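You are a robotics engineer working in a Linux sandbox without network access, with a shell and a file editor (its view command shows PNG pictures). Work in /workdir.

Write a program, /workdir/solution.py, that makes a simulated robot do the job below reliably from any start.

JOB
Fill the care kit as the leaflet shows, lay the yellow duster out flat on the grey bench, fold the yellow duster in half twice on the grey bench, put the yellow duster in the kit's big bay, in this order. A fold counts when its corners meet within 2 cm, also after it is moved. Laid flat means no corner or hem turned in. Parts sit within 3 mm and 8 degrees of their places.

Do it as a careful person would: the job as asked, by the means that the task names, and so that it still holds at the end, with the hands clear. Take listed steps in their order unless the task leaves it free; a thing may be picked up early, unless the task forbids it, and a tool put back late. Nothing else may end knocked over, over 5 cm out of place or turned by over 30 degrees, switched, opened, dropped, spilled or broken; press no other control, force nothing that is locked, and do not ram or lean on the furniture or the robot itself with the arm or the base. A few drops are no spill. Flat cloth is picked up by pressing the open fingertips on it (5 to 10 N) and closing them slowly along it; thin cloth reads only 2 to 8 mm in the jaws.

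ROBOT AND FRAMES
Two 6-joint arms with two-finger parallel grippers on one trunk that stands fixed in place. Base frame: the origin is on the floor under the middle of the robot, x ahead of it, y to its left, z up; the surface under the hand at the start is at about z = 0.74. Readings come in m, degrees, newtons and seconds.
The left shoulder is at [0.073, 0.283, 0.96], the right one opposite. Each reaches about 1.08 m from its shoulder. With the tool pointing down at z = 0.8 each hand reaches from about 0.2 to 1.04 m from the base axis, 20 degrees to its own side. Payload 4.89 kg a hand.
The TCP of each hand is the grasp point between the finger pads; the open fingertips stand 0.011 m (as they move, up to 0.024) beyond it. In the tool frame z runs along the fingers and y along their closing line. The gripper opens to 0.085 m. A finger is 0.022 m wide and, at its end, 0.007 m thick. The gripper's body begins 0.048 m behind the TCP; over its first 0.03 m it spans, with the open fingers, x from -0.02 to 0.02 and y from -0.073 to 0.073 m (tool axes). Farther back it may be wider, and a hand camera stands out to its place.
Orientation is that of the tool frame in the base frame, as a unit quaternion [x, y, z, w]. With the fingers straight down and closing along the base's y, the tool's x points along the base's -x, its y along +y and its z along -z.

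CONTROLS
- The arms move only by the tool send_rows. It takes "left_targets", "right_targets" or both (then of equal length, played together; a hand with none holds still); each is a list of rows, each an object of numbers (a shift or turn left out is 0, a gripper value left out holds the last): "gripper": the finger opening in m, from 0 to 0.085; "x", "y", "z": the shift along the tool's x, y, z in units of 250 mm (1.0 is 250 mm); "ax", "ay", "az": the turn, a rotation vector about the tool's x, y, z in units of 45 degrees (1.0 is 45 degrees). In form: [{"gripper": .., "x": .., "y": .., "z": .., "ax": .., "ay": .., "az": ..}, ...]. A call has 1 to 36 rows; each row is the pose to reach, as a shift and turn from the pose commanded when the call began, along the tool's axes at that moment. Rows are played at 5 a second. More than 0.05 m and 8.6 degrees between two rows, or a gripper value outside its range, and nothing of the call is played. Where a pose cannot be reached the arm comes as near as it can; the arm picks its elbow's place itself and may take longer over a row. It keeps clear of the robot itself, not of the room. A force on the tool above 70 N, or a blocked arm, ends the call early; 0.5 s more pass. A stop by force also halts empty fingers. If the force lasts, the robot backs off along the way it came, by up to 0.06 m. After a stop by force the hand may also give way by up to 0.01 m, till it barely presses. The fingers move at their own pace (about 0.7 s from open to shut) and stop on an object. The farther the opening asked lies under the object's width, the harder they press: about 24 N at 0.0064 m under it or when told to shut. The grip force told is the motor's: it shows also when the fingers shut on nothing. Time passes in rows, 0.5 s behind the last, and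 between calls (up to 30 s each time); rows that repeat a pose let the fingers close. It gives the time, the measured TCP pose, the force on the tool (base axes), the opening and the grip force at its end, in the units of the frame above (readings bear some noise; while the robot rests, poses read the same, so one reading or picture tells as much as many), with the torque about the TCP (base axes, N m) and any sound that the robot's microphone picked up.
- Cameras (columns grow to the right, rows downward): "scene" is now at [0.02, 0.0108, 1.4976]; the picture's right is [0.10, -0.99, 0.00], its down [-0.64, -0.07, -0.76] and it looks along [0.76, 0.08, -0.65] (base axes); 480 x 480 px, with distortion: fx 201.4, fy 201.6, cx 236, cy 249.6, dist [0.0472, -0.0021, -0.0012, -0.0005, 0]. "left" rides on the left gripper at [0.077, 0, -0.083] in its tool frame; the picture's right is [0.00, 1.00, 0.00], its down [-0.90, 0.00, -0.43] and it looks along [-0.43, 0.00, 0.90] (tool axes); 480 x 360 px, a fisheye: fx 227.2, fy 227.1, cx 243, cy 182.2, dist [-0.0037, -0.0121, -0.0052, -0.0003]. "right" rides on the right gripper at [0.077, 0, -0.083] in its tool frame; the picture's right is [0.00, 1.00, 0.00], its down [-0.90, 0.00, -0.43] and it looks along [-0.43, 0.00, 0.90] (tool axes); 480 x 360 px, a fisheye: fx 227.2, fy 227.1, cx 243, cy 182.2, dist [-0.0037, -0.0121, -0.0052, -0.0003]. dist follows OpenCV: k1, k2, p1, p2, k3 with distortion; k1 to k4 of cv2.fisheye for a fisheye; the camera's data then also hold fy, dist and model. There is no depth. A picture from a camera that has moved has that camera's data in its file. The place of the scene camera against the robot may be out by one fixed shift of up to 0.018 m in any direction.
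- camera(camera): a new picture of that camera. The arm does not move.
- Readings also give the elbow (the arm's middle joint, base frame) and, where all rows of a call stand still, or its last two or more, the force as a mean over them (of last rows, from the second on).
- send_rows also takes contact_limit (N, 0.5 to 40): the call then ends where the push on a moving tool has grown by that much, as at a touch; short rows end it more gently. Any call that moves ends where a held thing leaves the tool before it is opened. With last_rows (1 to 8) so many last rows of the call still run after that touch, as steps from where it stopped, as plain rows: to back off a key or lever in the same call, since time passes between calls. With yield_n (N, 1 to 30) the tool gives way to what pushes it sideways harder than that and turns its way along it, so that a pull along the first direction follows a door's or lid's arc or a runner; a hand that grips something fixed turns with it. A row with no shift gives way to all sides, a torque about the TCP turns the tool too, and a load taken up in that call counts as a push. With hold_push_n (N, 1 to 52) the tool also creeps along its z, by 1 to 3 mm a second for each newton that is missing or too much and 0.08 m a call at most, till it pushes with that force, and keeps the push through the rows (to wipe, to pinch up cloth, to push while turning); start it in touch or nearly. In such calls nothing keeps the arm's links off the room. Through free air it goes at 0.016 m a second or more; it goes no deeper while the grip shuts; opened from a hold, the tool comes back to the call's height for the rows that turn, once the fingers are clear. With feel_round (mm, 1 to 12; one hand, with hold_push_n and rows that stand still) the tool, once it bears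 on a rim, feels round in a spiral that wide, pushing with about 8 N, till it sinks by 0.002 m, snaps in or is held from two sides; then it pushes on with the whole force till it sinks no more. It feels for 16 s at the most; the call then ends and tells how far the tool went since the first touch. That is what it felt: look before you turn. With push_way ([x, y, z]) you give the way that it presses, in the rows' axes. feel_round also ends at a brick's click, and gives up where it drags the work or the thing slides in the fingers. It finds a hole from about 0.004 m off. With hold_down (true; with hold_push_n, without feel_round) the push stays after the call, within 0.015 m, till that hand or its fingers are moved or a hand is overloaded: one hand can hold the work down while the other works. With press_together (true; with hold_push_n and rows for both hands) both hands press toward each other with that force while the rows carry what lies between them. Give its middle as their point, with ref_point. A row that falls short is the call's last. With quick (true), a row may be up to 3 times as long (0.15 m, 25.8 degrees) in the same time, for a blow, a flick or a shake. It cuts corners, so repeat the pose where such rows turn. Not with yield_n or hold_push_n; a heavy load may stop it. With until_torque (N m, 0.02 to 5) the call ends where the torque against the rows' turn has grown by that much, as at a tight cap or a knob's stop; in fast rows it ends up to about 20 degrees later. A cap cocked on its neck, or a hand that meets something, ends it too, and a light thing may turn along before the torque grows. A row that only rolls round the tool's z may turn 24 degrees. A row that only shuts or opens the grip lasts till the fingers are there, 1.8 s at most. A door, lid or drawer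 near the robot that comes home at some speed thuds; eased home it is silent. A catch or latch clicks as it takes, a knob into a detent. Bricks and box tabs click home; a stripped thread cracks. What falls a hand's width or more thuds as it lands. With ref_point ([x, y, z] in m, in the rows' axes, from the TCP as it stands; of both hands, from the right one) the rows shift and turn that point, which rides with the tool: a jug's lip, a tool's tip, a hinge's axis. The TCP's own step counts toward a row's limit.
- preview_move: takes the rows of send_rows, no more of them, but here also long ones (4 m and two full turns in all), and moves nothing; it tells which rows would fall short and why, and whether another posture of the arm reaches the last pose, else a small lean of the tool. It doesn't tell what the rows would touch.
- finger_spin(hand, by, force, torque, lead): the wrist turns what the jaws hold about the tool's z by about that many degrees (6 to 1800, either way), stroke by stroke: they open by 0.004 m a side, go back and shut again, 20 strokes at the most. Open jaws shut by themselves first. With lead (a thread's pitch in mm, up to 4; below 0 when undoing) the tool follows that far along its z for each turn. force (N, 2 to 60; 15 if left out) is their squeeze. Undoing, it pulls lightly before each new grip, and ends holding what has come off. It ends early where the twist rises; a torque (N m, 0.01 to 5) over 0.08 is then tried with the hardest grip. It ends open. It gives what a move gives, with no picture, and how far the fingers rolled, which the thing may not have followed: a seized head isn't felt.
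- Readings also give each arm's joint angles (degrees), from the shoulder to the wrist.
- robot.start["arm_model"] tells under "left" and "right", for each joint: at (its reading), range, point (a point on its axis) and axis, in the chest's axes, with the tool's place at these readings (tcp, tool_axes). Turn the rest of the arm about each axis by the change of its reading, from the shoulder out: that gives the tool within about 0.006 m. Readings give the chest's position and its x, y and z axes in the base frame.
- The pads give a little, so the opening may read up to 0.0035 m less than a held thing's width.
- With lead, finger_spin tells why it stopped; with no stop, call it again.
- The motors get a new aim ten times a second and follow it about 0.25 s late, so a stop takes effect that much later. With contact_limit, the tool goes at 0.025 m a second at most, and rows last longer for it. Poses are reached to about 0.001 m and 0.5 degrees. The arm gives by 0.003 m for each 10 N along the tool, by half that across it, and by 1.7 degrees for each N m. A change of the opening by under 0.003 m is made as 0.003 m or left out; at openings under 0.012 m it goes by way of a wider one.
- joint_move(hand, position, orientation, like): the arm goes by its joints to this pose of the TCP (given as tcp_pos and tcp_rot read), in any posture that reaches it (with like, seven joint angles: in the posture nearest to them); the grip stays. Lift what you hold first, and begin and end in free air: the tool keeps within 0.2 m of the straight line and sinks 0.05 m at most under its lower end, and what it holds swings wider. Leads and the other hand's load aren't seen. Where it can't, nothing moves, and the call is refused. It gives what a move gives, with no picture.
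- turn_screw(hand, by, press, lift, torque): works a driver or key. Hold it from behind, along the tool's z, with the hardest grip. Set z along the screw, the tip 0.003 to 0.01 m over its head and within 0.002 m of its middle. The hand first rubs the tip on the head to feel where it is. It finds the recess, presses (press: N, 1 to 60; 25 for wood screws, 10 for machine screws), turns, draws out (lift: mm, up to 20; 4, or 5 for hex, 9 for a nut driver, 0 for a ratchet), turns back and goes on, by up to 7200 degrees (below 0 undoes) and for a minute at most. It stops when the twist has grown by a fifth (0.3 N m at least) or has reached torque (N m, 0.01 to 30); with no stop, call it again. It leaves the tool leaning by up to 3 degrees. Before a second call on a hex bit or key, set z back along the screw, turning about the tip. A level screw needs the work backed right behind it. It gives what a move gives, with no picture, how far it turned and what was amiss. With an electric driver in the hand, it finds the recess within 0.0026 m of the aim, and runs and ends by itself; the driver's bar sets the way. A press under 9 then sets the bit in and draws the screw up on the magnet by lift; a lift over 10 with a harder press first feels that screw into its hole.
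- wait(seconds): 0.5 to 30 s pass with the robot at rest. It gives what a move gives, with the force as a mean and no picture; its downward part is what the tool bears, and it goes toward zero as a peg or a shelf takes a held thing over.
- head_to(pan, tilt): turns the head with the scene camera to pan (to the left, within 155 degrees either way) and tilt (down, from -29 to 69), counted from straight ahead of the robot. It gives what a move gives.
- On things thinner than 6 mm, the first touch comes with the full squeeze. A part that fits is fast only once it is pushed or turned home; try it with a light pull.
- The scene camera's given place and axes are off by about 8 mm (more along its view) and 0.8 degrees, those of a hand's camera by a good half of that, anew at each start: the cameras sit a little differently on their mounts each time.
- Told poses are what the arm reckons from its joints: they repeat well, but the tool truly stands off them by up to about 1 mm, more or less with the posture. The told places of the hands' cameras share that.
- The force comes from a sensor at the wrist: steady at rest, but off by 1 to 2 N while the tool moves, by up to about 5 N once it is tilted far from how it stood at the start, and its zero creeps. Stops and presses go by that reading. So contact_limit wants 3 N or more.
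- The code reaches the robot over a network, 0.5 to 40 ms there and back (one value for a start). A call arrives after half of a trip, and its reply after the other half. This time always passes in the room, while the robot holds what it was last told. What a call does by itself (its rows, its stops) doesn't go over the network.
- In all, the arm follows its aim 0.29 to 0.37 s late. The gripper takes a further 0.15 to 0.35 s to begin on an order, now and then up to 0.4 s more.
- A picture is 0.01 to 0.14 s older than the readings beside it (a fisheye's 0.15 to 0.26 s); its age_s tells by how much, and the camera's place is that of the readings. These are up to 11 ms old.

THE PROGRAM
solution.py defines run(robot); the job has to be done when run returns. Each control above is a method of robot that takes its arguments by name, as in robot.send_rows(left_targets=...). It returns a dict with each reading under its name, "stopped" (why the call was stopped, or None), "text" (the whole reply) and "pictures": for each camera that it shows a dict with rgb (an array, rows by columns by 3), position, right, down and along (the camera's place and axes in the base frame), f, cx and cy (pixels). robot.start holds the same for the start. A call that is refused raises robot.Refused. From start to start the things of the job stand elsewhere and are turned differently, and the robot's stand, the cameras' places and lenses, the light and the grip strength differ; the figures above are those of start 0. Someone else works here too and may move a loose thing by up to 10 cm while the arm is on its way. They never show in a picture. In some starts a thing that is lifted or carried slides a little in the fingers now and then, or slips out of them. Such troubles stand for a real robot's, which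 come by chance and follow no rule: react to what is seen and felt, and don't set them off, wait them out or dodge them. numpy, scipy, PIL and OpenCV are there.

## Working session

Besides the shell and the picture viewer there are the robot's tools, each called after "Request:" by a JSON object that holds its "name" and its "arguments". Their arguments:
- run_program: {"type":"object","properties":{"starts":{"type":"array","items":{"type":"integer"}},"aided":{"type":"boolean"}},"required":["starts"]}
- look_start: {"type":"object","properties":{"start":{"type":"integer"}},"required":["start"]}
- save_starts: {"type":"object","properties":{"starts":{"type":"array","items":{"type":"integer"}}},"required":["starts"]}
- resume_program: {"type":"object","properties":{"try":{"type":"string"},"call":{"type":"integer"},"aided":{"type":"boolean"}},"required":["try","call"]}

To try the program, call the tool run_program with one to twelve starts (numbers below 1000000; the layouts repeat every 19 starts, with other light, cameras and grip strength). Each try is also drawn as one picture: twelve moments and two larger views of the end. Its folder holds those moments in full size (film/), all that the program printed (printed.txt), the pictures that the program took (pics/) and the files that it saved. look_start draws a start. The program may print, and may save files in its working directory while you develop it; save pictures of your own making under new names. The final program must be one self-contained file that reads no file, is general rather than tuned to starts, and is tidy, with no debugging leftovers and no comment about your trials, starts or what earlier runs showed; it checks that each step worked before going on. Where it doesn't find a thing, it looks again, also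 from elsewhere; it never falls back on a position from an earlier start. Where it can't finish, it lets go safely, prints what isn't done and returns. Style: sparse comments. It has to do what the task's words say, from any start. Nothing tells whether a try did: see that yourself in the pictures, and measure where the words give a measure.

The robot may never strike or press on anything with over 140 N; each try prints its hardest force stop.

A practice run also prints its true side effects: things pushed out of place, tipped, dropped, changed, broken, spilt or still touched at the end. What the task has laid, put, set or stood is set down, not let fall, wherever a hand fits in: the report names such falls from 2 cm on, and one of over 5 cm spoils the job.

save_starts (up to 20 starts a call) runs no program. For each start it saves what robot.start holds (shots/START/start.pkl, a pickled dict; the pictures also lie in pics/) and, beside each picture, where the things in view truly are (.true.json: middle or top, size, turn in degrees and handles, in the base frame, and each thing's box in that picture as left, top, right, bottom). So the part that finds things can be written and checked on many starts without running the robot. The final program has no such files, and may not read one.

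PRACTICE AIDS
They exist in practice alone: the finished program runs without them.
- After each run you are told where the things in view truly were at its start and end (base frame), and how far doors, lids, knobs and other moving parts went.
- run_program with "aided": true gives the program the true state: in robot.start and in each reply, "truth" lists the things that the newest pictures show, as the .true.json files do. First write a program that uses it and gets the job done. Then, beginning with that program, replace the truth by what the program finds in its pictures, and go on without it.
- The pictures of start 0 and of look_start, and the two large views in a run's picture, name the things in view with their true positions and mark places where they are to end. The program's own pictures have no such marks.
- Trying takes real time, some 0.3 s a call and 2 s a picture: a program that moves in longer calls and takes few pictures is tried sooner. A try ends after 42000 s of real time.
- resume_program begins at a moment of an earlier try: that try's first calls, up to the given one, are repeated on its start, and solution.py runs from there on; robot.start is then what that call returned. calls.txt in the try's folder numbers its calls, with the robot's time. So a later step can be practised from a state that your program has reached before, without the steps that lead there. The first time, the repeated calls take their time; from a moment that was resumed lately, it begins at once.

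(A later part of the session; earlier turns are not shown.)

View /workdir/dev/a.png

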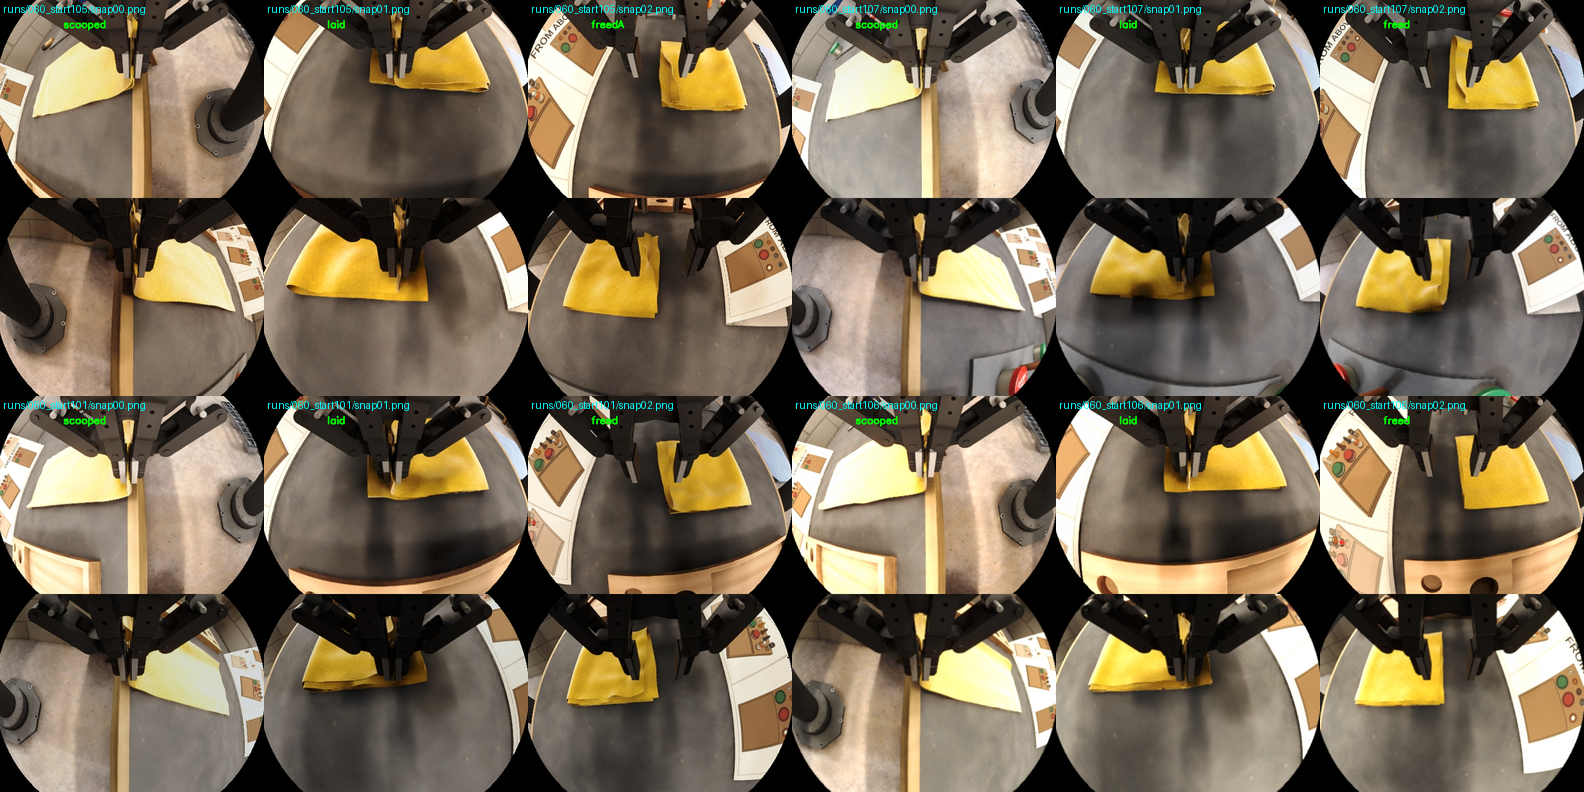

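```bash
cd /workdir && wc -l src/*.py && cat src/c2_duster.py
```

```text
  386 src/a_base.py
   79 src/b1_fit.py
  198 src/b2_parts.py
  123 src/b3_tray.py
  179 src/b4_scene.py
  390 src/b5_kit.py
  130 src/c1_outline.py
  405 src/c2_duster.py
   25 src/d_run.py
 1915 total


# ---------------------------------------------------------------- spreading, folding and stowing the duster

def pose(arm, tip, yaw, lean=0):
    """The hand's pose with its shut fingertips at this place, its wrist ahead by lean, as far as its reach allows."""
    R = arm.leaning(tip + TIP * UP, turn([0, 1, 0], lean) @ down(yaw), 0.022)
    return tip - TIP * R[:, 2], R


def scooping(arm, tip, opening, dip, way=90):
    """The hand's pose and opening with its near fingertip at this place, lower than the far one by the angle dip."""
    R = turn(toward(way), -dip) @ down(way - 90 - 90 * arm.sign)
    return tip - fingertip(opening) * R[:, 2] + arm.sign * opening / 2 * R[:, 1], R, opening


class Duster:
    def __init__(self, scene):
        self.scene, self.rig = scene, scene.rig
        self.arms = self.rig.arms
        self.front = self.y = None
        self.last, self.missed, self.loose, self.drags = np.zeros(3), [], 0, 0

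    def begin(self):
        scene = self.scene
        self.front, self.y = scene.front, scene.tray.p[1] - 0.305
        scene.duster = np.zeros((0, 3))
        scene.update()

    def pack(self, kit):
        for _ in range(4):
            try:
                self.begin()
                self.turn_round(self.fold_again(self.fold(self.spread())))
                kit.inspect()
                self.scene.update()
                return self.stow()
            except Trouble as trouble:
                print("duster:", trouble)
                self.let_go()
        raise Trouble("the duster is not folded and in its bay")

    def lookout(self):
        return {arm: (*pose(arm, at([self.front + 0.17, self.y + arm.sign * 0.145], 1.02), -90 * arm.sign), OPEN)
                for arm in self.arms}

    def bare(self, grid):
        """Where nothing but the duster is yellow."""
        tray = self.scene.tray
        parts = (tray.outside(grid.xy) < 0.003) & (tray.local(grid.xy)[..., 0] > BAY[1, 0] + 0.008)
        return (grid.xy[..., 0] > self.front + 0.001) & ~parts & ~self.scene.leaflet.screens(grid.xy)

    def outline(self, views, right, left, z):
        grid = Grid([self.front - 0.02, self.y - right], [self.front + 0.55, self.y + left], 0.001)
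        return Outline(views, grid, self.bare(grid), z)

    def look(self, z=BENCH + 0.002):
        def raised(arm, height, aside):
            p = at(arm.p + [0, aside * arm.sign, 0], max(arm.p[2], height))
            return p, arm.leaning(p, arm.R, 0.012)

        self.rig.move({arm: [raised(arm, 0.88, 0.01), raised(arm, 0.97, 0.05), goal]
                       for arm, goal in self.lookout().items()}, rest=3)
        return self.outline([self.rig.look(arm) for arm in self.arms], 0.38, 0.44, z)

    def seek(self):
        """Looks for it all over the bench."""
        views = []
        for y in 0.35, 0, -0.35, -0.6:
            place = at([self.front + 0.17, self.y + y], 0)
            views += self.scene.views(self.scene.nearest(place), [(place, yaw, 0.3) for yaw in (-70, 70)])
        try:
            return self.outline(views, 0.7, 0.62, BENCH + 0.008)
        except Trouble:
            raise Lost("the duster is nowhere to be seen") from None

    def standing(self, arm, place, yaw, opening, tilt=np.eye(3)):
        """The pose with open fingertips just above this place; for reach it leans only about the closing line."""
        for pitch in sorted(range(-30, 31, 3), key=abs):
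            R = tilt @ down(yaw, pitch)
            p = at(place, self.scene.level(place) + 0.009 + 0.011 * abs(R[2, 0])) - fingertip(opening) * R[:, 2]
            if arm.reaches(p - 0.03 * R[:, 2], R, 0.008):
                break
        return p, R

    def abreast(self, middle, z, apart, way, yaws, lean=0):
        """Both hands' poses about this middle; way is the heading from the right one to the left one."""
        return {arm: pose(arm, at(middle, z) + arm.sign * apart / 2 * toward(way), way + yaws[arm], lean)
                for arm in self.arms}

    def approach(self, spots, opening):
        """The way from where the hands are down to these poses."""
        def above(arm, height, aside):
            p = spots[arm][0] + [0, aside * arm.sign, height]
            return p, arm.leaning(p, spots[arm][1], 0.012), opening

        return [{arm: (arm.p, arm.R) for arm in spots}, {arm: above(arm, 0.16, 0.07) for arm in spots},
                {arm: above(arm, 0.1, 0) for arm in spots}, spots]

    def clearance(self, spots, route, opening=PINCH):
        """The least room on the way to these poses and along the route; below 0 if the hands cannot go there."""
        if any(self.scene.headroom(p, R, opening) < 0.002 or p[0] < self.front + 0.012 or
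               any(norm(p - miss) < 0.015 for miss in self.missed) for p, R in spots.values()):
            return -1
        least, route = 0.03, self.approach(spots, opening) + route
        for k, (start, goal) in enumerate(zip(route, route[1:])):
            ways = {arm: arm.between(start[arm], goal[arm]) for arm in goal}
            angle = max(angle for angle, _ in ways.values())
            count = max(angle / 20, *(norm(goal[arm][0] - start[arm][0]) / 0.04 for arm in goal))
            for s in np.linspace(0, 1, 2 + int(count))[1:]:
                poses = {arm: way(s) for arm, (_, way) in ways.items()}
                if k > 2 and angle > 150 or not all(arm.reaches(*poses[arm], 0.003) for arm in poses):
                    return -1
                least = min(least, self.rig.gap(poses) - 0.018,
                            *(self.scene.room(arm, *poses[arm], opening)[0] - 0.002 for arm in poses))
                if least < 0:
                    return least
        return least

    def follow(self, route, speed=0.15, rest=0):
        self.rig.move({arm: [step[arm] for step in route] for arm in route[0]}, speed, rest)

    def descend(self, spots, opening):
        self.follow(self.approach(spots, opening)[1:-1], 0.2, 1)
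        self.follow([spots], 0.06, 1)

    def press(self, arms, opening):
        """Bears on the cloth with some ten newtons."""
        self.rig.play({arm: [(arm.p, arm.R, opening)] * 12 for arm in arms}, hold_push_n=8)
        self.rig.move({arm: [(arm.p - UP * np.clip(0.0003 * (10 - arm.force[2]), 0, 0.002),)] for arm in arms})

    def gather(self, spots):
        """Presses the open fingertips on the cloth and shuts them."""
        self.descend(spots, PINCH)
        grips = [PINCH] * 9 + [0.034, 0.024, 0.014, 0, 0, 0]
        self.rig.play({arm: [(arm.p, arm.R, grip) for grip in grips] for arm in spots}, hold_push_n=7)
        self.lift(spots)

    def lift(self, spots):
        self.rig.move({arm: [(arm.p + 0.012 * UP, None, 0)] for arm in spots}, 0.05, 1)
        empty = [spots[arm][0] for arm in spots if arm.width < 0.0012]
        self.missed = self.missed + empty if empty else []
        if empty:
            raise Trouble("the fingers did not get hold of it")

    def release(self, sweep=None):
        arms = [arm for arm in self.arms if arm.grip == 0]
        self.rig.move({arm: [(None, None, 0.04)] for arm in arms}, rest=1)
        if sweep:
            self.follow(sweep, 0.05)
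        self.rise(arms)

    def slip_off(self, route):
        """Opens the jaws while going on, so that the finger on the top layer does not push that back."""
        steps = (0, 0.012), (1 / 3, 0.024), (2 / 3, 0.036), (1, 0.036), (1, 0.036)
        self.rig.play({arm: [(arm.p + s * (p - arm.p), R, grip) for s, grip in steps] for arm, (p, R) in route[0].items()})
        self.follow(route[1:], 0.05)
        self.rise(self.arms)

    def rise(self, arms, height=0.04):
        self.rig.move({arm: [(arm.p + height * UP, arm.leaning(arm.p + height * UP, arm.R, 0.008))] for arm in arms}, 0.1)

    def let_go(self):
        """Frees the hands; if it still hangs from one, that one lays it on the bench."""
        self.rig.settle(*self.arms)
        holders = [arm for arm in self.arms if arm.grip == 0 and arm.width > 0.001 and arm.p[2] > BENCH + 0.07]
        holder = max(holders, key=lambda arm: arm.width, default=None)
        for arm in self.arms:
            if arm.grip == 0 and arm is not holder:
                self.rig.go(arm, grip=PINCH, rest=1)
        if holder:
            other = self.rig.other(holder)
            p = at(other.p + [0, 0.1 * other.sign, 0], max(other.p[2], 0.95))
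            self.rig.go(other, p, other.leaning(p, other.R, 0.012))
            self.scene.park(other)
            self.trail(holder, self.trail_route(holder, holder.p, holder.yaw()))

    def spread(self):
        """Lifts it and drags it out over the bench, until it lies flat."""
        best = stalled = 0
        for _ in range(14):
            try:
                outline = self.look()
            except Trouble as trouble:
                print("duster:", trouble)
                outline, stalled = self.seek(), 2
            if outline.is_flat(np.interp(self.drags, [3, 9], [0, 0.005])):
                return outline
            self.drags += outline.area > 0.92
            stalled = stalled + 1 if stalled > 1 or outline.area < min(best + 0.04, 0.6) else 0
            best = max(best, outline.area)
            try:
                plan = stalled < 2 and self.choose_drag(outline)
                self.last = np.zeros(3)
                if plan:
                    self.drag_out(*plan)
                else:
                    best = stalled = 0
                    self.unfurl(outline)
            except Trouble as trouble:
                print("duster:", trouble)
                self.let_go()
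        raise Trouble("it does not come to lie flat")

    def trail_route(self, arm, place, yaw):
        """Straight up, and then down aslant across the bench."""
        near, far = (at([self.front + x, self.y + arm.sign * y], z) for x, y, z in ((0.05, -0.15, 1.16), (0.27, 0.1, 0.765)))
        return [{arm: pose(arm, tip, yaw)} for tip in (
            at(place, max(place[2], 0.86)), at(place, 1.16) + 0.3 * at(near - place, 0), near,
            0.2 * near + 0.8 * far - 0.03 * UP, far, at(far, BENCH + 0.008))]

    def trail(self, arm, route):
        self.follow(route[:3], 0.15, 4)
        self.follow(route[3:], 0.12, 1)
        self.release()

    def unfurl(self, outline):
        """Hangs it from one hand, and lays it out again."""
        for arm in sorted(self.arms, key=lambda arm: -arm.sign * (outline.middle[1] - self.y / 2)):
            self.scene.park(self.rig.other(arm))
            self.scene.travel(arm, *self.lookout()[arm])
            for (place, way), side in itertools.product(outline.singles(), (90, -90)):
                spots = {arm: self.standing(arm, place, heading(way) + side, PINCH)}
                route = self.trail_route(arm, place, heading(way) + side)
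                if self.clearance(spots, route) > 0:
                    self.gather(spots)
                    return self.trail(arm, route)
        self.missed = []
        raise Trouble("no hand finds a place to take it by")

    def drag_route(self, apart, yaws, away):
        y = self.y - max(apart / 2 - 0.138, 0)
        steps = ([(0.06, 1.11), (-0.025, 1.11), (-0.025, 0.855), (0.1, 0.8), (0.28, 0.772), (0.27, 0.745)] if away else
                 [(0.3, 1.075), (0.355, 1.035), (0.3, 0.985), (0.11, 0.8), (0.075, 0.772), (0.085, 0.745)])
        return [self.abreast([self.front + x, y], z, apart, 90, yaws) for x, z in steps]

    def choose_drag(self, outline):
        for places, inward, hem in outline.pairs(self.last)[:12]:
            plans = []
            for (p, q), *turns in itertools.product((places, places[::-1]), (-180, 0), (0, -180)):
                way, apart, yaws = heading(p - q), norm(p - q), dict(zip(self.arms, turns))
                away = not hem or inward @ toward(way - 90) < 0
                spots = {arm: self.standing(arm, place, way + yaws[arm], PINCH) for arm, place in zip(self.arms, (p, q))}
                lifted = [self.abreast((p + q) / 2, z, apart, way, yaws) for z in (0.82, 0.92)]
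                if abs(wrap(way - 90)) < 125:
                    room = self.clearance(spots, lifted + self.drag_route(apart, yaws, away))
                    plans.append((min(room, 0.01) + 0.004 * away * (room > 0) - 1e-5 * abs(wrap(way - 90)), room,
                                  spots, lifted, apart, yaws, away))
            best = max(plans, key=lambda plan: plan[0])
            if best[1] > 0:
                return best[2:]
        return None

    def drag_out(self, spots, lifted, apart, yaws, away):
        self.gather(spots)
        self.follow([*lifted, self.drag_route(apart, yaws, away)[0]], rest=3)
        self.rig.move({arm: [(arm.p + [0, arm.sign * (0.44 - apart) / 2, 0],)] for arm in self.arms}, contact_limit=3)
        self.rig.settle(*self.arms)
        apart = max(norm(self.arms[0].p - self.arms[1].p) - 0.018, apart - 0.003)
        self.rig.move({arm: [(None, None, 0)] for arm in self.arms})
        if min(arm.width for arm in self.arms) < 0.001:
            raise Trouble("it slipped out of the fingers")
        route = self.drag_route(apart, yaws, away)
        self.follow(route[:2], 0.13, 4)
        self.follow(route[2:-1], 0.13, 1)
        self.follow(route[-1:], 0.05)
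        self.last = toward(0 if away else 180)
        self.smooth(self.last)

    def smooth(self, way):
        """Opens the fingertips pressed on the pleats that they made, and strokes the corners outward."""
        steps = [(0, 0, 0)] * 6 + [(grip / 2, 0, grip) for grip in np.arange(0.012, 0.045, 0.004)]
        steps += [(0.022 + 0.015 * s, 0.006 * s, PINCH) for s in np.linspace(0, 1.2, 7).clip(0, 1)]
        self.rig.play({arm: [(arm.p + ahead * way + [0, aside * arm.sign, 0], arm.R, grip) for ahead, aside, grip in steps]
                       for arm in self.arms}, hold_push_n=4)
        self.rise(self.arms)

    def fold(self, outline):
        """Lifts it by the middles of two hems, so that it hangs in half, and lays it down sideways."""
        a, b, c, d = outline.corners()
        near, far = (outline.points[np.argmin(norm(outline.points - middle))] for middle in ((a + b) / 2, (c + d) / 2))
        along = unit(far - near)
        places = near + 0.014 * along, far - 0.014 * along
        apart, plans = norm(far - near) - 0.028, []
        for y in sorted(self.y + np.linspace(-0.09, 0.09, 7), key=abs):
            side = 1 if y > self.y - 0.02 else -1
            for (p, q), *turns in itertools.product((places, places[::-1]), (0, 180), (0, 180)):
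                way, yaws = heading(p - q), dict(zip(self.arms, turns))
                spots = {arm: self.standing(arm, place, way + yaws[arm], PINCH) for arm, place in zip(self.arms, (p, q))}
                route = [self.abreast((p + q) / 2, z, apart, way, yaws) for z in (0.8, 0.925)]
                route += [self.abreast([self.front + 0.175, y + side * s], z, apart, 180 * (abs(way) > 90), yaws)
                          for s, z in ((-0.19, 0.925), (-0.19, 0.886), (-0.07, 0.859), (0.055, 0.76), (0.07, 0.755),
                                       (0.07, 0.751), (0.1, 0.751))]
                plans.append((self.clearance(spots, route), spots, route))
            room, spots, route = max(plans, key=lambda plan: plan[0])
            if room > 0.008:
                break
        if room < 0:
            raise Trouble("the hands have no room for the first fold")
        self.gather(spots)
        self.follow(route[:4], 0.12, 3)
        self.follow(route[4:-1], 0.1)
        self.release(route[-1:])
        self.loose = -side
        outline = self.look(BENCH + 0.004)
        self.check(outline, SIDE)
        return outline

    def check(self, outline, length, tolerance=0.014):
        if not outline.whole or abs(outline.sides() - 0.004 - [SIDE / 2, length] * 2).max() > tolerance:
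            raise Trouble("its corners do not meet")

    def scoop(self, outline, layers):
        """Draws its near edge out over the bench's, where the near fingers lift all layers into the jaws."""
        a, b, c, d = outline.corners()
        apart, way = norm(a - b) - 0.032, heading(a - b)
        middle = at((a + b) / 2 - 0.016 * toward(way - 90), BENCH + 0.009)
        spots = {arm: scooping(arm, middle + arm.sign * apart / 2 * toward(way), 0.056, 0, way)[:2] for arm in self.arms}
        if self.clearance(spots, []) < 0:
            raise Trouble("the hands have no room at its near edge")
        self.descend(spots, 0.056)
        edge = at([self.front - TRIM, middle[1]], BENCH)

        def step(ahead, high, opening, dip):
            return {arm: scooping(arm, edge + [ahead, arm.sign * apart / 2, high], opening, dip) for arm in self.arms}

        def play(table):
            steps = [step(*row) for a, b in zip(table, table[1:]) for row in np.linspace(a, b, 5)[1:]]
            self.rig.play({arm: [step[arm] for step in steps] for arm in self.arms})

        for more in 0, 0.004, 0.008:
            table = SCOOP - np.outer([1, 1, 1, 0.8, 0.3, 0, 0, 0, 0], [more, 0, 0, 0])
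            self.press(self.arms, 0.056)
            self.follow([{arm: (at(p, arm.p[2]), R) for arm, (p, R, _) in step(*table[0]).items()}], 0.04)
            self.follow([step(*table[0])], 0.05)
            play(table)
            self.lift(spots)
            if self.holds(layers):
                return edge, apart, OVERHANG + more + FLANGE
            self.follow([step(*table[-1])], 0.05)
            play(table[[8, 7, 6, 5, 0]])
        raise Trouble("the fingers do not get all its layers")

    def holds(self, layers):
        return min(arm.width for arm in self.arms) > (layers + 0.5) * LAYER

    def carry(self, middle, apart, steps, way=90):
        """The route of both hands with a scooped edge; the steps are (ahead of this middle, height)."""
        yaws = dict(zip(self.arms, (-180, 0)))
        return [self.abreast(middle + ahead * toward(way - 90), z, apart, way, yaws) for ahead, z in steps]

    def fold_again(self, outline):
        """Takes the near end over to the far one."""
        edge, apart, bite = self.scoop(outline, 2)
        length = outline.sides()[1::2].mean() - bite + FLANGE
        self.follow(self.carry(edge, apart, [(0.05, 0.8), (0.14, 0.855)]), 0.08, 2)
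        grid = Grid(edge + [length - 0.08, -0.13, 0], edge + [length + 0.03, 0.13, 0], 0.001)
        _, _, c, d = Outline([self.rig.look(arm) for arm in self.arms], grid, self.bare(grid), BENCH + 0.003).corners()
        if abs(norm(d - c) - SIDE / 2) > 0.02:
            raise Trouble("its far end does not lie flat")
        middle = (c + d) / 2 + self.loose * ((norm(d - c) - apart) / 2 - 0.012) * unit(d - c)
        route = self.carry(middle, apart, [(-bite - 0.035, 0.8), (-bite - 0.004, 0.76), (-bite, 0.749),
                                           (0.021 - bite, 0.752), (0.045 - bite, 0.765)], heading(d - c))
        self.follow(route[:3], 0.06, 1)
        self.slip_off(route[3:])
        outline = self.look(BENCH + 0.007)
        self.check(outline, SIDE / 2)
        return outline

    def turn_round(self, outline):
        """Presses on its middle and swings it round, so that the open edge comes to the front."""
        a, b, c, d = outline.quad
        arm, yaw = self.rig.left, heading(a + d - b - c)
        self.scene.park(self.rig.right)
        spots = {arm: self.standing(arm, outline.middle, yaw, 0.075)}
        if self.clearance(spots, [], 0.075) < 0:
            raise Trouble("the hand has no room to turn it")
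        self.descend(spots, 0.075)
        self.press([arm], 0.075)
        place = at([self.front + 0.12, np.clip(0, self.y - 0.07, self.y + 0.06)], arm.p[2])
        self.rig.move({arm: [(place,), (place, down(0)), (place, down(-90))]}, 0.05, 1)
        self.rig.play({arm: [(place + k * 0.008 * UP, arm.R, arm.grip) for k in range(1, 7)]})
        self.rise([arm], 0.1)

    def stow(self):
        """Takes it by its open edge, and lays it into the bay from the far side."""
        tray = self.scene.tray
        outline = self.look(BENCH + 0.007)
        self.check(outline, SIDE / 2)
        edge, apart, bite = self.scoop(outline, 4)
        self.follow(self.carry(edge, apart, [(0.045, 0.82), (0.12, 0.92)]), 0.08)
        route = self.carry(tray.place((BAY[0, 0], 0), 0), apart, [
            (0.12, 0.92), (0.18, 0.905), (0.176, 0.9 - bite), (0.075 + bite, 0.82), (0.033 + bite, 0.778),
            (0.023 + bite, 0.758), (0.002 + bite, 0.765), (0.01, 0.78)], heading(tray.R[:, 1]))
        self.follow(route[:2], 0.1, 2)
        self.follow(route[2:6], 0.06, 1)
        self.slip_off(route[6:])
        self.follow([route[0]])
        self.scene.park(self.rig.right)
        views = self.scene.views(self.rig.left, [(tray.place((-0.02, 0), 0), 0, 0.25)])
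        outline = self.outline(views, 0, 0.5, FLOOR + 0.007)
        self.check(outline, SIDE / 2, 0.028)
        corners = tray.local(outline.quad)
        if (corners < BAY[0] - 0.004).any() or (corners > BAY[1] + 0.004).any():
            raise Trouble("it does not lie inside the bay")
```

```bash
cd /workdir && cat src/a_base.py src/d_run.py
```

```text
"""Fills the care kit, then spreads the duster, folds it twice and lays it in the big bay."""
import functools
import itertools

import cv2
import numpy as np
from scipy.ndimage import gaussian_filter1d, minimum_filter1d
from scipy.spatial.transform import Rotation

BENCH = 0.74
UP = np.array([0.0, 0.0, 1.0])
OPEN = 0.085
CORNERS = np.array(list(itertools.product((-1, 1), repeat=3)))


class Trouble(Exception):
    """A step did not go as planned."""


class Lost(Exception):
    """A thing of the job cannot be found any more."""


# ---------------------------------------------------------------- geometry

def unit(v):
    v = np.asarray(v, float)
    return v / (np.linalg.norm(v, axis=-1, keepdims=True) + 1e-12)


def norm(v):
    return np.linalg.norm(v, axis=-1)


def at(xy, z):
    return np.array([xy[0], xy[1], z], float)


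def heading(v):
    return float(np.degrees(np.arctan2(v[1], v[0])))


def toward(degrees):
    return np.array([np.cos(np.radians(degrees)), np.sin(np.radians(degrees)), 0.0])


def wrap(degrees, period=360):
    return (degrees + period / 2) % period - period / 2


def turn(axis, degrees):
    return Rotation.from_rotvec(unit(axis) * np.radians(degrees)).as_matrix()


def aligning(a, b):
    """The least turn that takes direction a to b."""
    return turn(np.cross(a, b), heading([a @ b, norm(np.cross(a, b))]))


def rotvec(R):
    return Rotation.from_matrix(R).as_rotvec()


def down(yaw=0.0, pitch=0.0):
    """Tool pointing down; at yaw 0 it closes along y, and pitch tips the fingers away from the camera."""
    return turn(UP, yaw) @ turn([0, 1, 0], 180 - pitch)


def fingertip(opening):
    """How far the fingertips stand beyond the TCP."""
    return 0.0571 * np.sqrt(1 - ((opening / 2 - 0.0048) / 0.0571) ** 2) - 0.0322


@functools.lru_cache(64)
def hand_boxes(opening):
    """Boxes (middles, half sizes) that fill the gripper, in the tool frame."""
    half, tip = opening / 2, fingertip(opening)
    finger = [(0.011, half, half + 0.0075, tip - 0.038, tip),
              (0.011, half, half + 0.015, tip - 0.045, tip - 0.018),
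              (0.02, half - 0.004, half + 0.031, tip - 0.075, tip - 0.04),
              (0.02, 0, 0.05 + 0.55 * half, -0.11, -0.062)]
    boxes = [([-x, a, near], [x, b, far]) for x, *ys, near, far in finger for a, b in (ys, (-ys[1], -ys[0]))]
    boxes += [([-0.032, -0.04, -0.1], [0.032, 0.04, -0.07]), ([-0.045, -0.045, -0.3], [0.045, 0.045, -0.1]),
              ([0.03, -0.025, -0.125], [0.1, 0.025, -0.07]), ([-0.055, -0.03, -0.125], [-0.03, 0.03, -0.077])]
    low, high = np.array(boxes).transpose(1, 0, 2)
    return (low + high) / 2, (high - low) / 2


# ---------------------------------------------------------------- cameras

# From shade to glare: the logarithms of brightness, red over green and green over blue, against the bench's grey.
COLOURS = {
    "cream": [(0.25, 0.08, 0.2), (0.55, 0.04, 0.13), (0.8, -0.03, 0.03), (1.15, -0.06, -0.02)],
    "white": [(0.4, 0.05, 0.06), (0.7, -0.06, -0.06), (1.1, -0.1, -0.07)],
    "orange": [(-0.9, 0.66, 0.75), (-0.2, 0.5, 1.15), (0.15, 0.33, 1.02), (0.5, 0.12, 0.62), (0.7, 0.07, 0.5)],
    "brown": [(-1.3, 0.34, 0.28), (-0.6, 0.58, 0.44), (0.15, 0.34, 0.38)],
    "black": [(-1.7, 0.07, 0.03), (-0.8, 0.12, 0.05), (-0.35, 0.12, 0.05)],
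    "tan": [(-0.7, 0.35, 0.33), (-0.1, 0.27, 0.4), (0.3, 0.18, 0.33), (0.6, 0.07, 0.21)],
    "steel": [(-0.5, 0.04, 0.08), (0.35, 0.04, 0.09)],
    "bristle": [(-1.4, 0.1, 0.07), (-0.5, 0.17, 0.13), (0.15, 0.12, 0.13)],
    "green": [(-0.9, -0.6, 0.42), (-0.1, -0.86, 0.42), (0.3, -0.5, 0.23), (0.7, -0.2, 0.06)],
    "olive": [(-0.9, 0.06, 0.2), (0.05, 0.03, 0.19)],
    "red": [(-0.9, 1, 0.17), (-0.3, 1.25, 0.2), (0.15, 0.68, 0.11), (0.55, 0.27, 0)],
    "amber": [(-0.8, 0.66, 0.5), (-0.3, 0.6, 0.9), (0.1, 0.38, 0.85), (0.45, 0.17, 0.33)],
    "grey": [(-0.9, 0, 0), (0.3, 0, 0)],
}


def pick(image, uv):
    """The image's values at these pixels; 0 outside it."""
    flat = np.asarray(uv, np.float32).reshape(-1, 2)
    padded = np.resize(flat, (len(flat) // 1024 + 1, 1024, 2)) if len(flat) else np.zeros((1, 1, 2), np.float32)
    values = cv2.remap(image, padded, None, cv2.INTER_LINEAR).reshape(-1, *image.shape[2:])
    return values[:len(flat)].reshape(np.shape(uv)[:-1] + image.shape[2:])


class View:
    """A picture of a hand's fisheye camera; mount is a correction of the camera's place, in its own axes."""

    def __init__(self, picture, hand, mount):
        self.rgb = np.asarray(picture["rgb"])
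        u, _, v = np.linalg.svd(np.array([picture["right"], picture["down"], picture["along"]], float).T)
        self.told = np.array(picture["position"], float), u @ v
        self.focal = np.array([picture["f"], picture["fy"]])
        self.middle = np.array([picture["cx"], picture["cy"]])
        self.k = np.array(picture["dist"], float)
        self.hand = hand
        self.remount(mount)
        self.clear = self.unhidden()
        self.colour = self.balanced()
        self.tint = np.log(self.colour + 0.12) @ np.float32([[1 / 3, 1, 0], [1 / 3, -1, 1], [1 / 3, 0, -1]])
        self.matches = {}

    def unhidden(self):
        """1 where the picture shows the room, 0 on the gripper and at the rim."""
        p, R, opening = self.hand
        clear = np.zeros(self.rgb.shape[:2], np.uint8)
        cv2.circle(clear, tuple(self.middle.astype(int).tolist()), int(self.focal[0]), 1, -1)
        for middle, size in list(zip(*hand_boxes(opening)))[:-3]:
            box = p + (middle + CORNERS * (size + 0.002)) @ R.T
            cv2.fillConvexPoly(clear, cv2.convexHull(self.project(box).astype(np.int32)), 0)
        clear[[0, -1]] = clear[:, [0, -1]] = 0
        return cv2.erode(clear, np.ones((3, 3))).astype(np.float32)

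    def balanced(self):
        """The picture in units of the bench's grey."""
        rgb = self.rgb.astype(np.float32)
        pixels = cv2.blur(rgb, (5, 5))[self.clear > 0][::7]
        pixels = pixels[(pixels.max(1) > 35) & (pixels.max(1) < 190)] + 1
        grey = np.ones(3)
        for tolerance in (0.25, 0.15, 0.1):
            tint = pixels / grey
            spread = np.ptp(tint, axis=1) / tint.max(1)
            grey = np.median(pixels[spread <= max(tolerance, np.percentile(spread, 5))], 0)
        return (rgb / grey).astype(np.float32)

    def match(self, name):
        """Near 1 where the picture has this colour."""
        if name not in self.matches:
            scale = np.float32([0.16, 0.05, 0.06]) + np.float32([0, 0.1, 0.12]) * np.abs(COLOURS[name]).max(0)
            keys, tint = np.float32(COLOURS[name] / scale), np.float32(self.tint / scale)
            far = np.inf
            for a, b in zip(keys, keys[1:]):
                share = np.clip((tint - a) @ (b - a) / ((b - a) @ (b - a)), 0, 1)
                far = np.minimum(far, ((tint - a - share[..., None] * (b - a)) ** 2).sum(-1))
            self.matches[name] = np.exp(-0.5 * far)
        return self.matches[name]

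    def yellow(self):
        """From 0 to 1 as a pixel goes from the bench's, the wood's or a part's colour to the duster's."""
        _, red, yellow = np.moveaxis(cv2.GaussianBlur(self.tint, (0, 0), 0.7), -1, 0)
        return np.clip((yellow - 2 * red - 0.12) / 0.2, 0, 1) * (red > -0.25)

    def remount(self, mount):
        p, R = self.told
        self.p = p + R @ mount[:3]
        self.R = R @ Rotation.from_rotvec(mount[3:]).as_matrix()

    def project(self, points):
        q = (np.asarray(points, float) - self.p) @ self.R
        r = norm(q[..., :2]) + 1e-12
        angle = np.minimum(np.arctan2(r, q[..., 2]), 1.5)
        bent = angle * np.polyval([*self.k[::-1], 1], angle ** 2)
        return q[..., :2] * (bent / r)[..., None] * self.focal + self.middle

    def sample(self, image, points):
        return pick(image, self.project(points))


class Grid:
    """A level raster: rows run along x, columns along y."""

    def __init__(self, low, high, cell):
        self.low, self.cell = np.array(low[:2], float), cell
        self.shape = tuple(np.ceil((np.array(high[:2]) - self.low) / cell).astype(int))
        self.xy = self.low + cell * np.stack(np.indices(self.shape), -1)

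    def points(self, z):
        return np.dstack([self.xy, np.full(self.shape, z)])

    def place(self, index):
        return self.low + self.cell * np.asarray(index, float)

    def mosaic(self, views, images, z=BENCH):
        """The images laid on this level, each where its camera is the nearest; and how well a cell is seen."""
        points = self.points(z)
        weights = np.array([(view.sample(view.clear, points) > 0.99) * (0.4 / norm(points - view.p)) ** 8
                            for view in views])
        total = sum(w * view.sample(image, points) for w, view, image in zip(weights, views, images))
        return total / (weights.sum(0) + 1e-9), weights.sum(0)

    def peaks(self, score, count, apart):
        score, found = score.copy(), []
        while len(found) < count and score.max() > 0:
            found.append(self.place(np.unravel_index(np.argmax(score), score.shape)))
            score[norm(self.xy - found[-1]) < apart] = 0
        return found


# ---------------------------------------------------------------- arms

class Arm:
    def __init__(self, side, start):
        self.side = side
        model = start["arm_model"][side]
        joints = np.array(model["point"])
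        normal = np.array(model["axis"][1])
        planar = joints - np.outer(joints @ normal, normal)
        self.base = joints[0] + np.array(start["chest position"])
        self.links = norm(planar[3] - planar[1]), norm(planar[4] - planar[3])
        self.span = sum(self.links)
        along = np.array(model["axis"][6])
        self.wrist = abs((joints[6] - joints[5]) @ model["axis"][5])
        self.offset = (np.array(model["tcp"]) - joints[0]) @ normal
        self.length = abs((np.array(model["tcp"]) - joints[5]) @ along)
        self.sign = np.sign(self.base[1])
        self.parked = at([0.42, 0.38 if self.sign > 0 else -0.68], 1.02), down()
        self.mount = np.zeros(6)
        self.grip = OPEN
        self.read(start)
        self.p, self.R = self.tcp, self.axes

    def read(self, reply):
        self.tcp = np.array(reply[self.side + "_tcp_pos"], float)
        self.axes = Rotation.from_quat(reply[self.side + "_tcp_rot"]).as_matrix()
        self.force = np.array(reply.get(self.side + "_mean force", reply[self.side + "_contact_force"]), float)
        self.width = float(reply[self.side + "_gripper_width"])

    def wrist_joints(self, p, R):
        """Where the wrist's last and first joint are for this pose, and the normal of the arm's plane."""
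        last = p - R[:, 2] * self.length
        d = last - self.base
        normal = toward(heading(d) + 90 - np.degrees(np.arcsin(np.clip(self.offset / norm(d[:2]), -1, 1))))
        return last, last - self.wrist * unit(np.cross(R[:, 2], normal)) - self.offset * normal, normal

    def reaches(self, p, R, spare=0.015):
        _, first, normal = self.wrist_joints(p, R)
        return (0.22 < norm(first - self.base) < self.span - spare and abs(R[:, 2] @ normal) < 0.92
                and abs(self.roll(p, R)) < 168)

    def roll(self, p, R):
        normal = self.wrist_joints(p, R)[2]
        return heading([normal @ R[:, 1], -normal @ R[:, 0]])

    def yaw(self):
        return heading((aligning(self.R[:, 2], -UP) @ self.R)[:, 1]) - 90

    def between(self, start, goal):
        """The turn that it takes, and the poses on the way; the wrist rolls the way that its range allows."""
        (p, R), (q, S) = start[:2], goal[:2]
        axis = np.cross(R[:, 2], S[:, 2])
        tilt = heading([R[:, 2] @ S[:, 2], norm(axis)])
        spin = heading((S[:, 0] @ turn(axis, tilt) @ R)[:2])
        spin += 360 * round((self.roll(p, R) - self.roll(q, S) - spin) / 360)
        return np.hypot(tilt, spin), lambda s: (p + s * (q - p), turn(axis, s * tilt) @ R @ turn(UP, s * spin))

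    def leaning(self, p, R, spare=0.02):
        """R, tipped away from the shoulder as far as it takes to reach p."""
        axis = np.cross(p - self.base, UP)
        for degrees in range(0, 65, 2):
            if norm(self.wrist_joints(p, turn(axis, degrees) @ R)[1] - self.base) < self.span - spare:
                break
        return turn(axis, degrees) @ R

    def balls(self, p, R):
        """Balls (middle, radius) that fill the arm at this pose."""
        last, first, normal = self.wrist_joints(p, R)
        side = np.sign(self.offset) * normal
        upper, fore = self.links
        d = min(norm(first - self.base), self.span)
        ahead = (upper ** 2 - fore ** 2 + d ** 2) / (2 * d)
        way = unit(first - self.base)
        elbow = self.base + ahead * way + np.sqrt(max(upper ** 2 - ahead ** 2, 0)) * unit(UP - way * way[2])
        knee = first + self.offset * normal
        x, y, z = R.T
        limbs = [(self.base + 0.138 * side, elbow + 0.138 * side, 0.065), (elbow, elbow + 0.16 * side, 0.065),
                 (elbow, first, 0.045), (first - 0.02 * side, knee, 0.042),
                 (knee + 0.02 * unit(knee - last), last, 0.042), (last - 0.02 * z, p - 0.1 * z, 0.042),
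                 (p - 0.06 * z - 0.055 * y, p - 0.06 * z + 0.055 * y, 0.02), (p - 0.083 * z + 0.075 * x, p - 0.1 * z, 0.025),
                 (p - 0.06 * z, p + 0.01 * z, 0.018)]
        return (np.concatenate([np.linspace(a, b, 9) for a, b, _ in limbs]),
                np.repeat([radius for *_, radius in limbs], 9))

    def row(self, p, R, grip):
        shift = self.R.T @ (p - self.p) / 0.25
        spin = np.degrees(rotvec(self.R.T @ R)) / 45
        return dict(zip(("x", "y", "z", "ax", "ay", "az", "gripper"), map(float, [*shift, *spin, grip])))


class Rig:
    """Both arms and the cameras, in base coordinates."""

    def __init__(self, robot):
        self.robot = robot
        self.left, self.right = Arm("left", robot.start), Arm("right", robot.start)
        self.arms = self.left, self.right

    def other(self, arm):
        return self.right if arm is self.left else self.left

    def gap(self, poses):
        """The room between the arms at these poses; an arm left out stays where it is."""
        (a, ra), (b, rb) = (arm.balls(*poses.get(arm, (arm.p, arm.R))[:2]) for arm in self.arms)
        return (norm(a[:, None] - b) - ra[:, None] - rb).min()

    def allows(self, arm, p, R, spare=0.008):
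        """Whether the arm can take this pose while the other one is parked."""
        other = self.other(arm)
        return arm.reaches(p, R, spare) and self.gap({arm: (p, R), other: other.parked}) > 0.08

    def play(self, rows, **options):
        """Plays rows of (place, axes, opening) for each arm; tells why they were stopped, if they were."""
        count = len(next(iter(rows.values())))
        for first in range(0, count, 36):
            part = {arm: r[first:first + 36] for arm, r in rows.items()}
            targets = {arm.side + "_targets": [arm.row(*row) for row in r] for arm, r in part.items()}
            reply = self.robot.send_rows(**targets, **options)
            stopped = reply["stopped"]
            for arm in self.arms:
                arm.read(reply)
            for arm, r in part.items():
                arm.p, arm.R, arm.grip = r[-1]
                astray = norm(arm.tcp - arm.p) > 0.012 or norm(rotvec(arm.R.T @ arm.axes)) > 0.08
                rested = len(r) > 2 and norm(r[-1][0] - r[-3][0]) < 1e-6 and norm(arm.force) < 4
                if stopped or astray or rested or "hold_push_n" in options:
                    arm.p, arm.R = arm.tcp, arm.axes
                if astray and not options:
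                    stopped = stopped or "the %s hand fell short" % arm.side
            if stopped:
                return stopped
        return None

    def move(self, routes, speed=0.2, rest=0, **options):
        """Leads each arm through its waypoints (place, axes, opening); what is left out stays as it is."""
        last = {arm: (arm.p, arm.R, arm.grip) for arm in routes}
        rows = {arm: [] for arm in routes}
        for k in range(max(map(len, routes.values()))):
            goal = {}
            for arm, route in routes.items():
                given = (*route[k], None, None)[:3] if k < len(route) else (None,) * 3
                goal[arm] = tuple(old if new is None else new for old, new in zip(last[arm], given))
            ways = {arm: arm.between(last[arm], goal[arm]) for arm in routes}
            steps = max(max(5 * norm(goal[arm][0] - last[arm][0]) / speed, ways[arm][0] / 8) for arm in routes)
            steps = max(1, int(np.ceil(steps - 1e-6)))
            for arm in routes:
                rows[arm] += [(*ways[arm][1](s), goal[arm][2]) for s in np.arange(1, steps + 1) / steps]
            last = goal
        stopped = self.play({arm: r + r[-1:] * rest for arm, r in rows.items()}, **options)
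        if stopped and not options:
            raise Trouble(stopped)
        return stopped

    def go(self, arm, p=None, R=None, grip=None, **options):
        return self.move({arm: [(p, R, grip)]}, **options)

    def settle(self, *arms):
        """Rests, then takes the measured poses as the commanded ones."""
        reply = self.robot.wait(seconds=0.5)
        for arm in self.arms:
            arm.read(reply)
        for arm in arms:
            arm.p, arm.R = arm.tcp, arm.axes

    def look(self, arm):
        reply = self.robot.camera(camera=arm.side)
        return View(reply["pictures"][arm.side], (arm.tcp, arm.axes, arm.width), arm.mount)


# ---------------------------------------------------------------- the job

def run(robot):
    rig = Rig(robot)
    scene = Scene(rig)
    kit, duster = Kit(scene), Duster(scene)
    steps = [("finding the things", scene.survey), ("filling the kit", kit.fill),
             ("spreading, folding and stowing the duster", lambda: duster.pack(kit)),
             ("checking the kit", kit.fill)]
    for k, (_, step) in enumerate(steps):
        try:
            step()
        except Exception as trouble:
            print("Not done (%r): %s." % (trouble, "; ".join(name for name, _ in steps[k:])))
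            break
    endings = [kit.abandon] if kit.held else [duster.let_go]
    if scene.leaflet:
        endings += [functools.partial(scene.park, arm) for arm in rig.arms]
    for ending in endings:
        try:
            ending()
        except Exception as trouble:
            print("While clearing the hands:", trouble)
```

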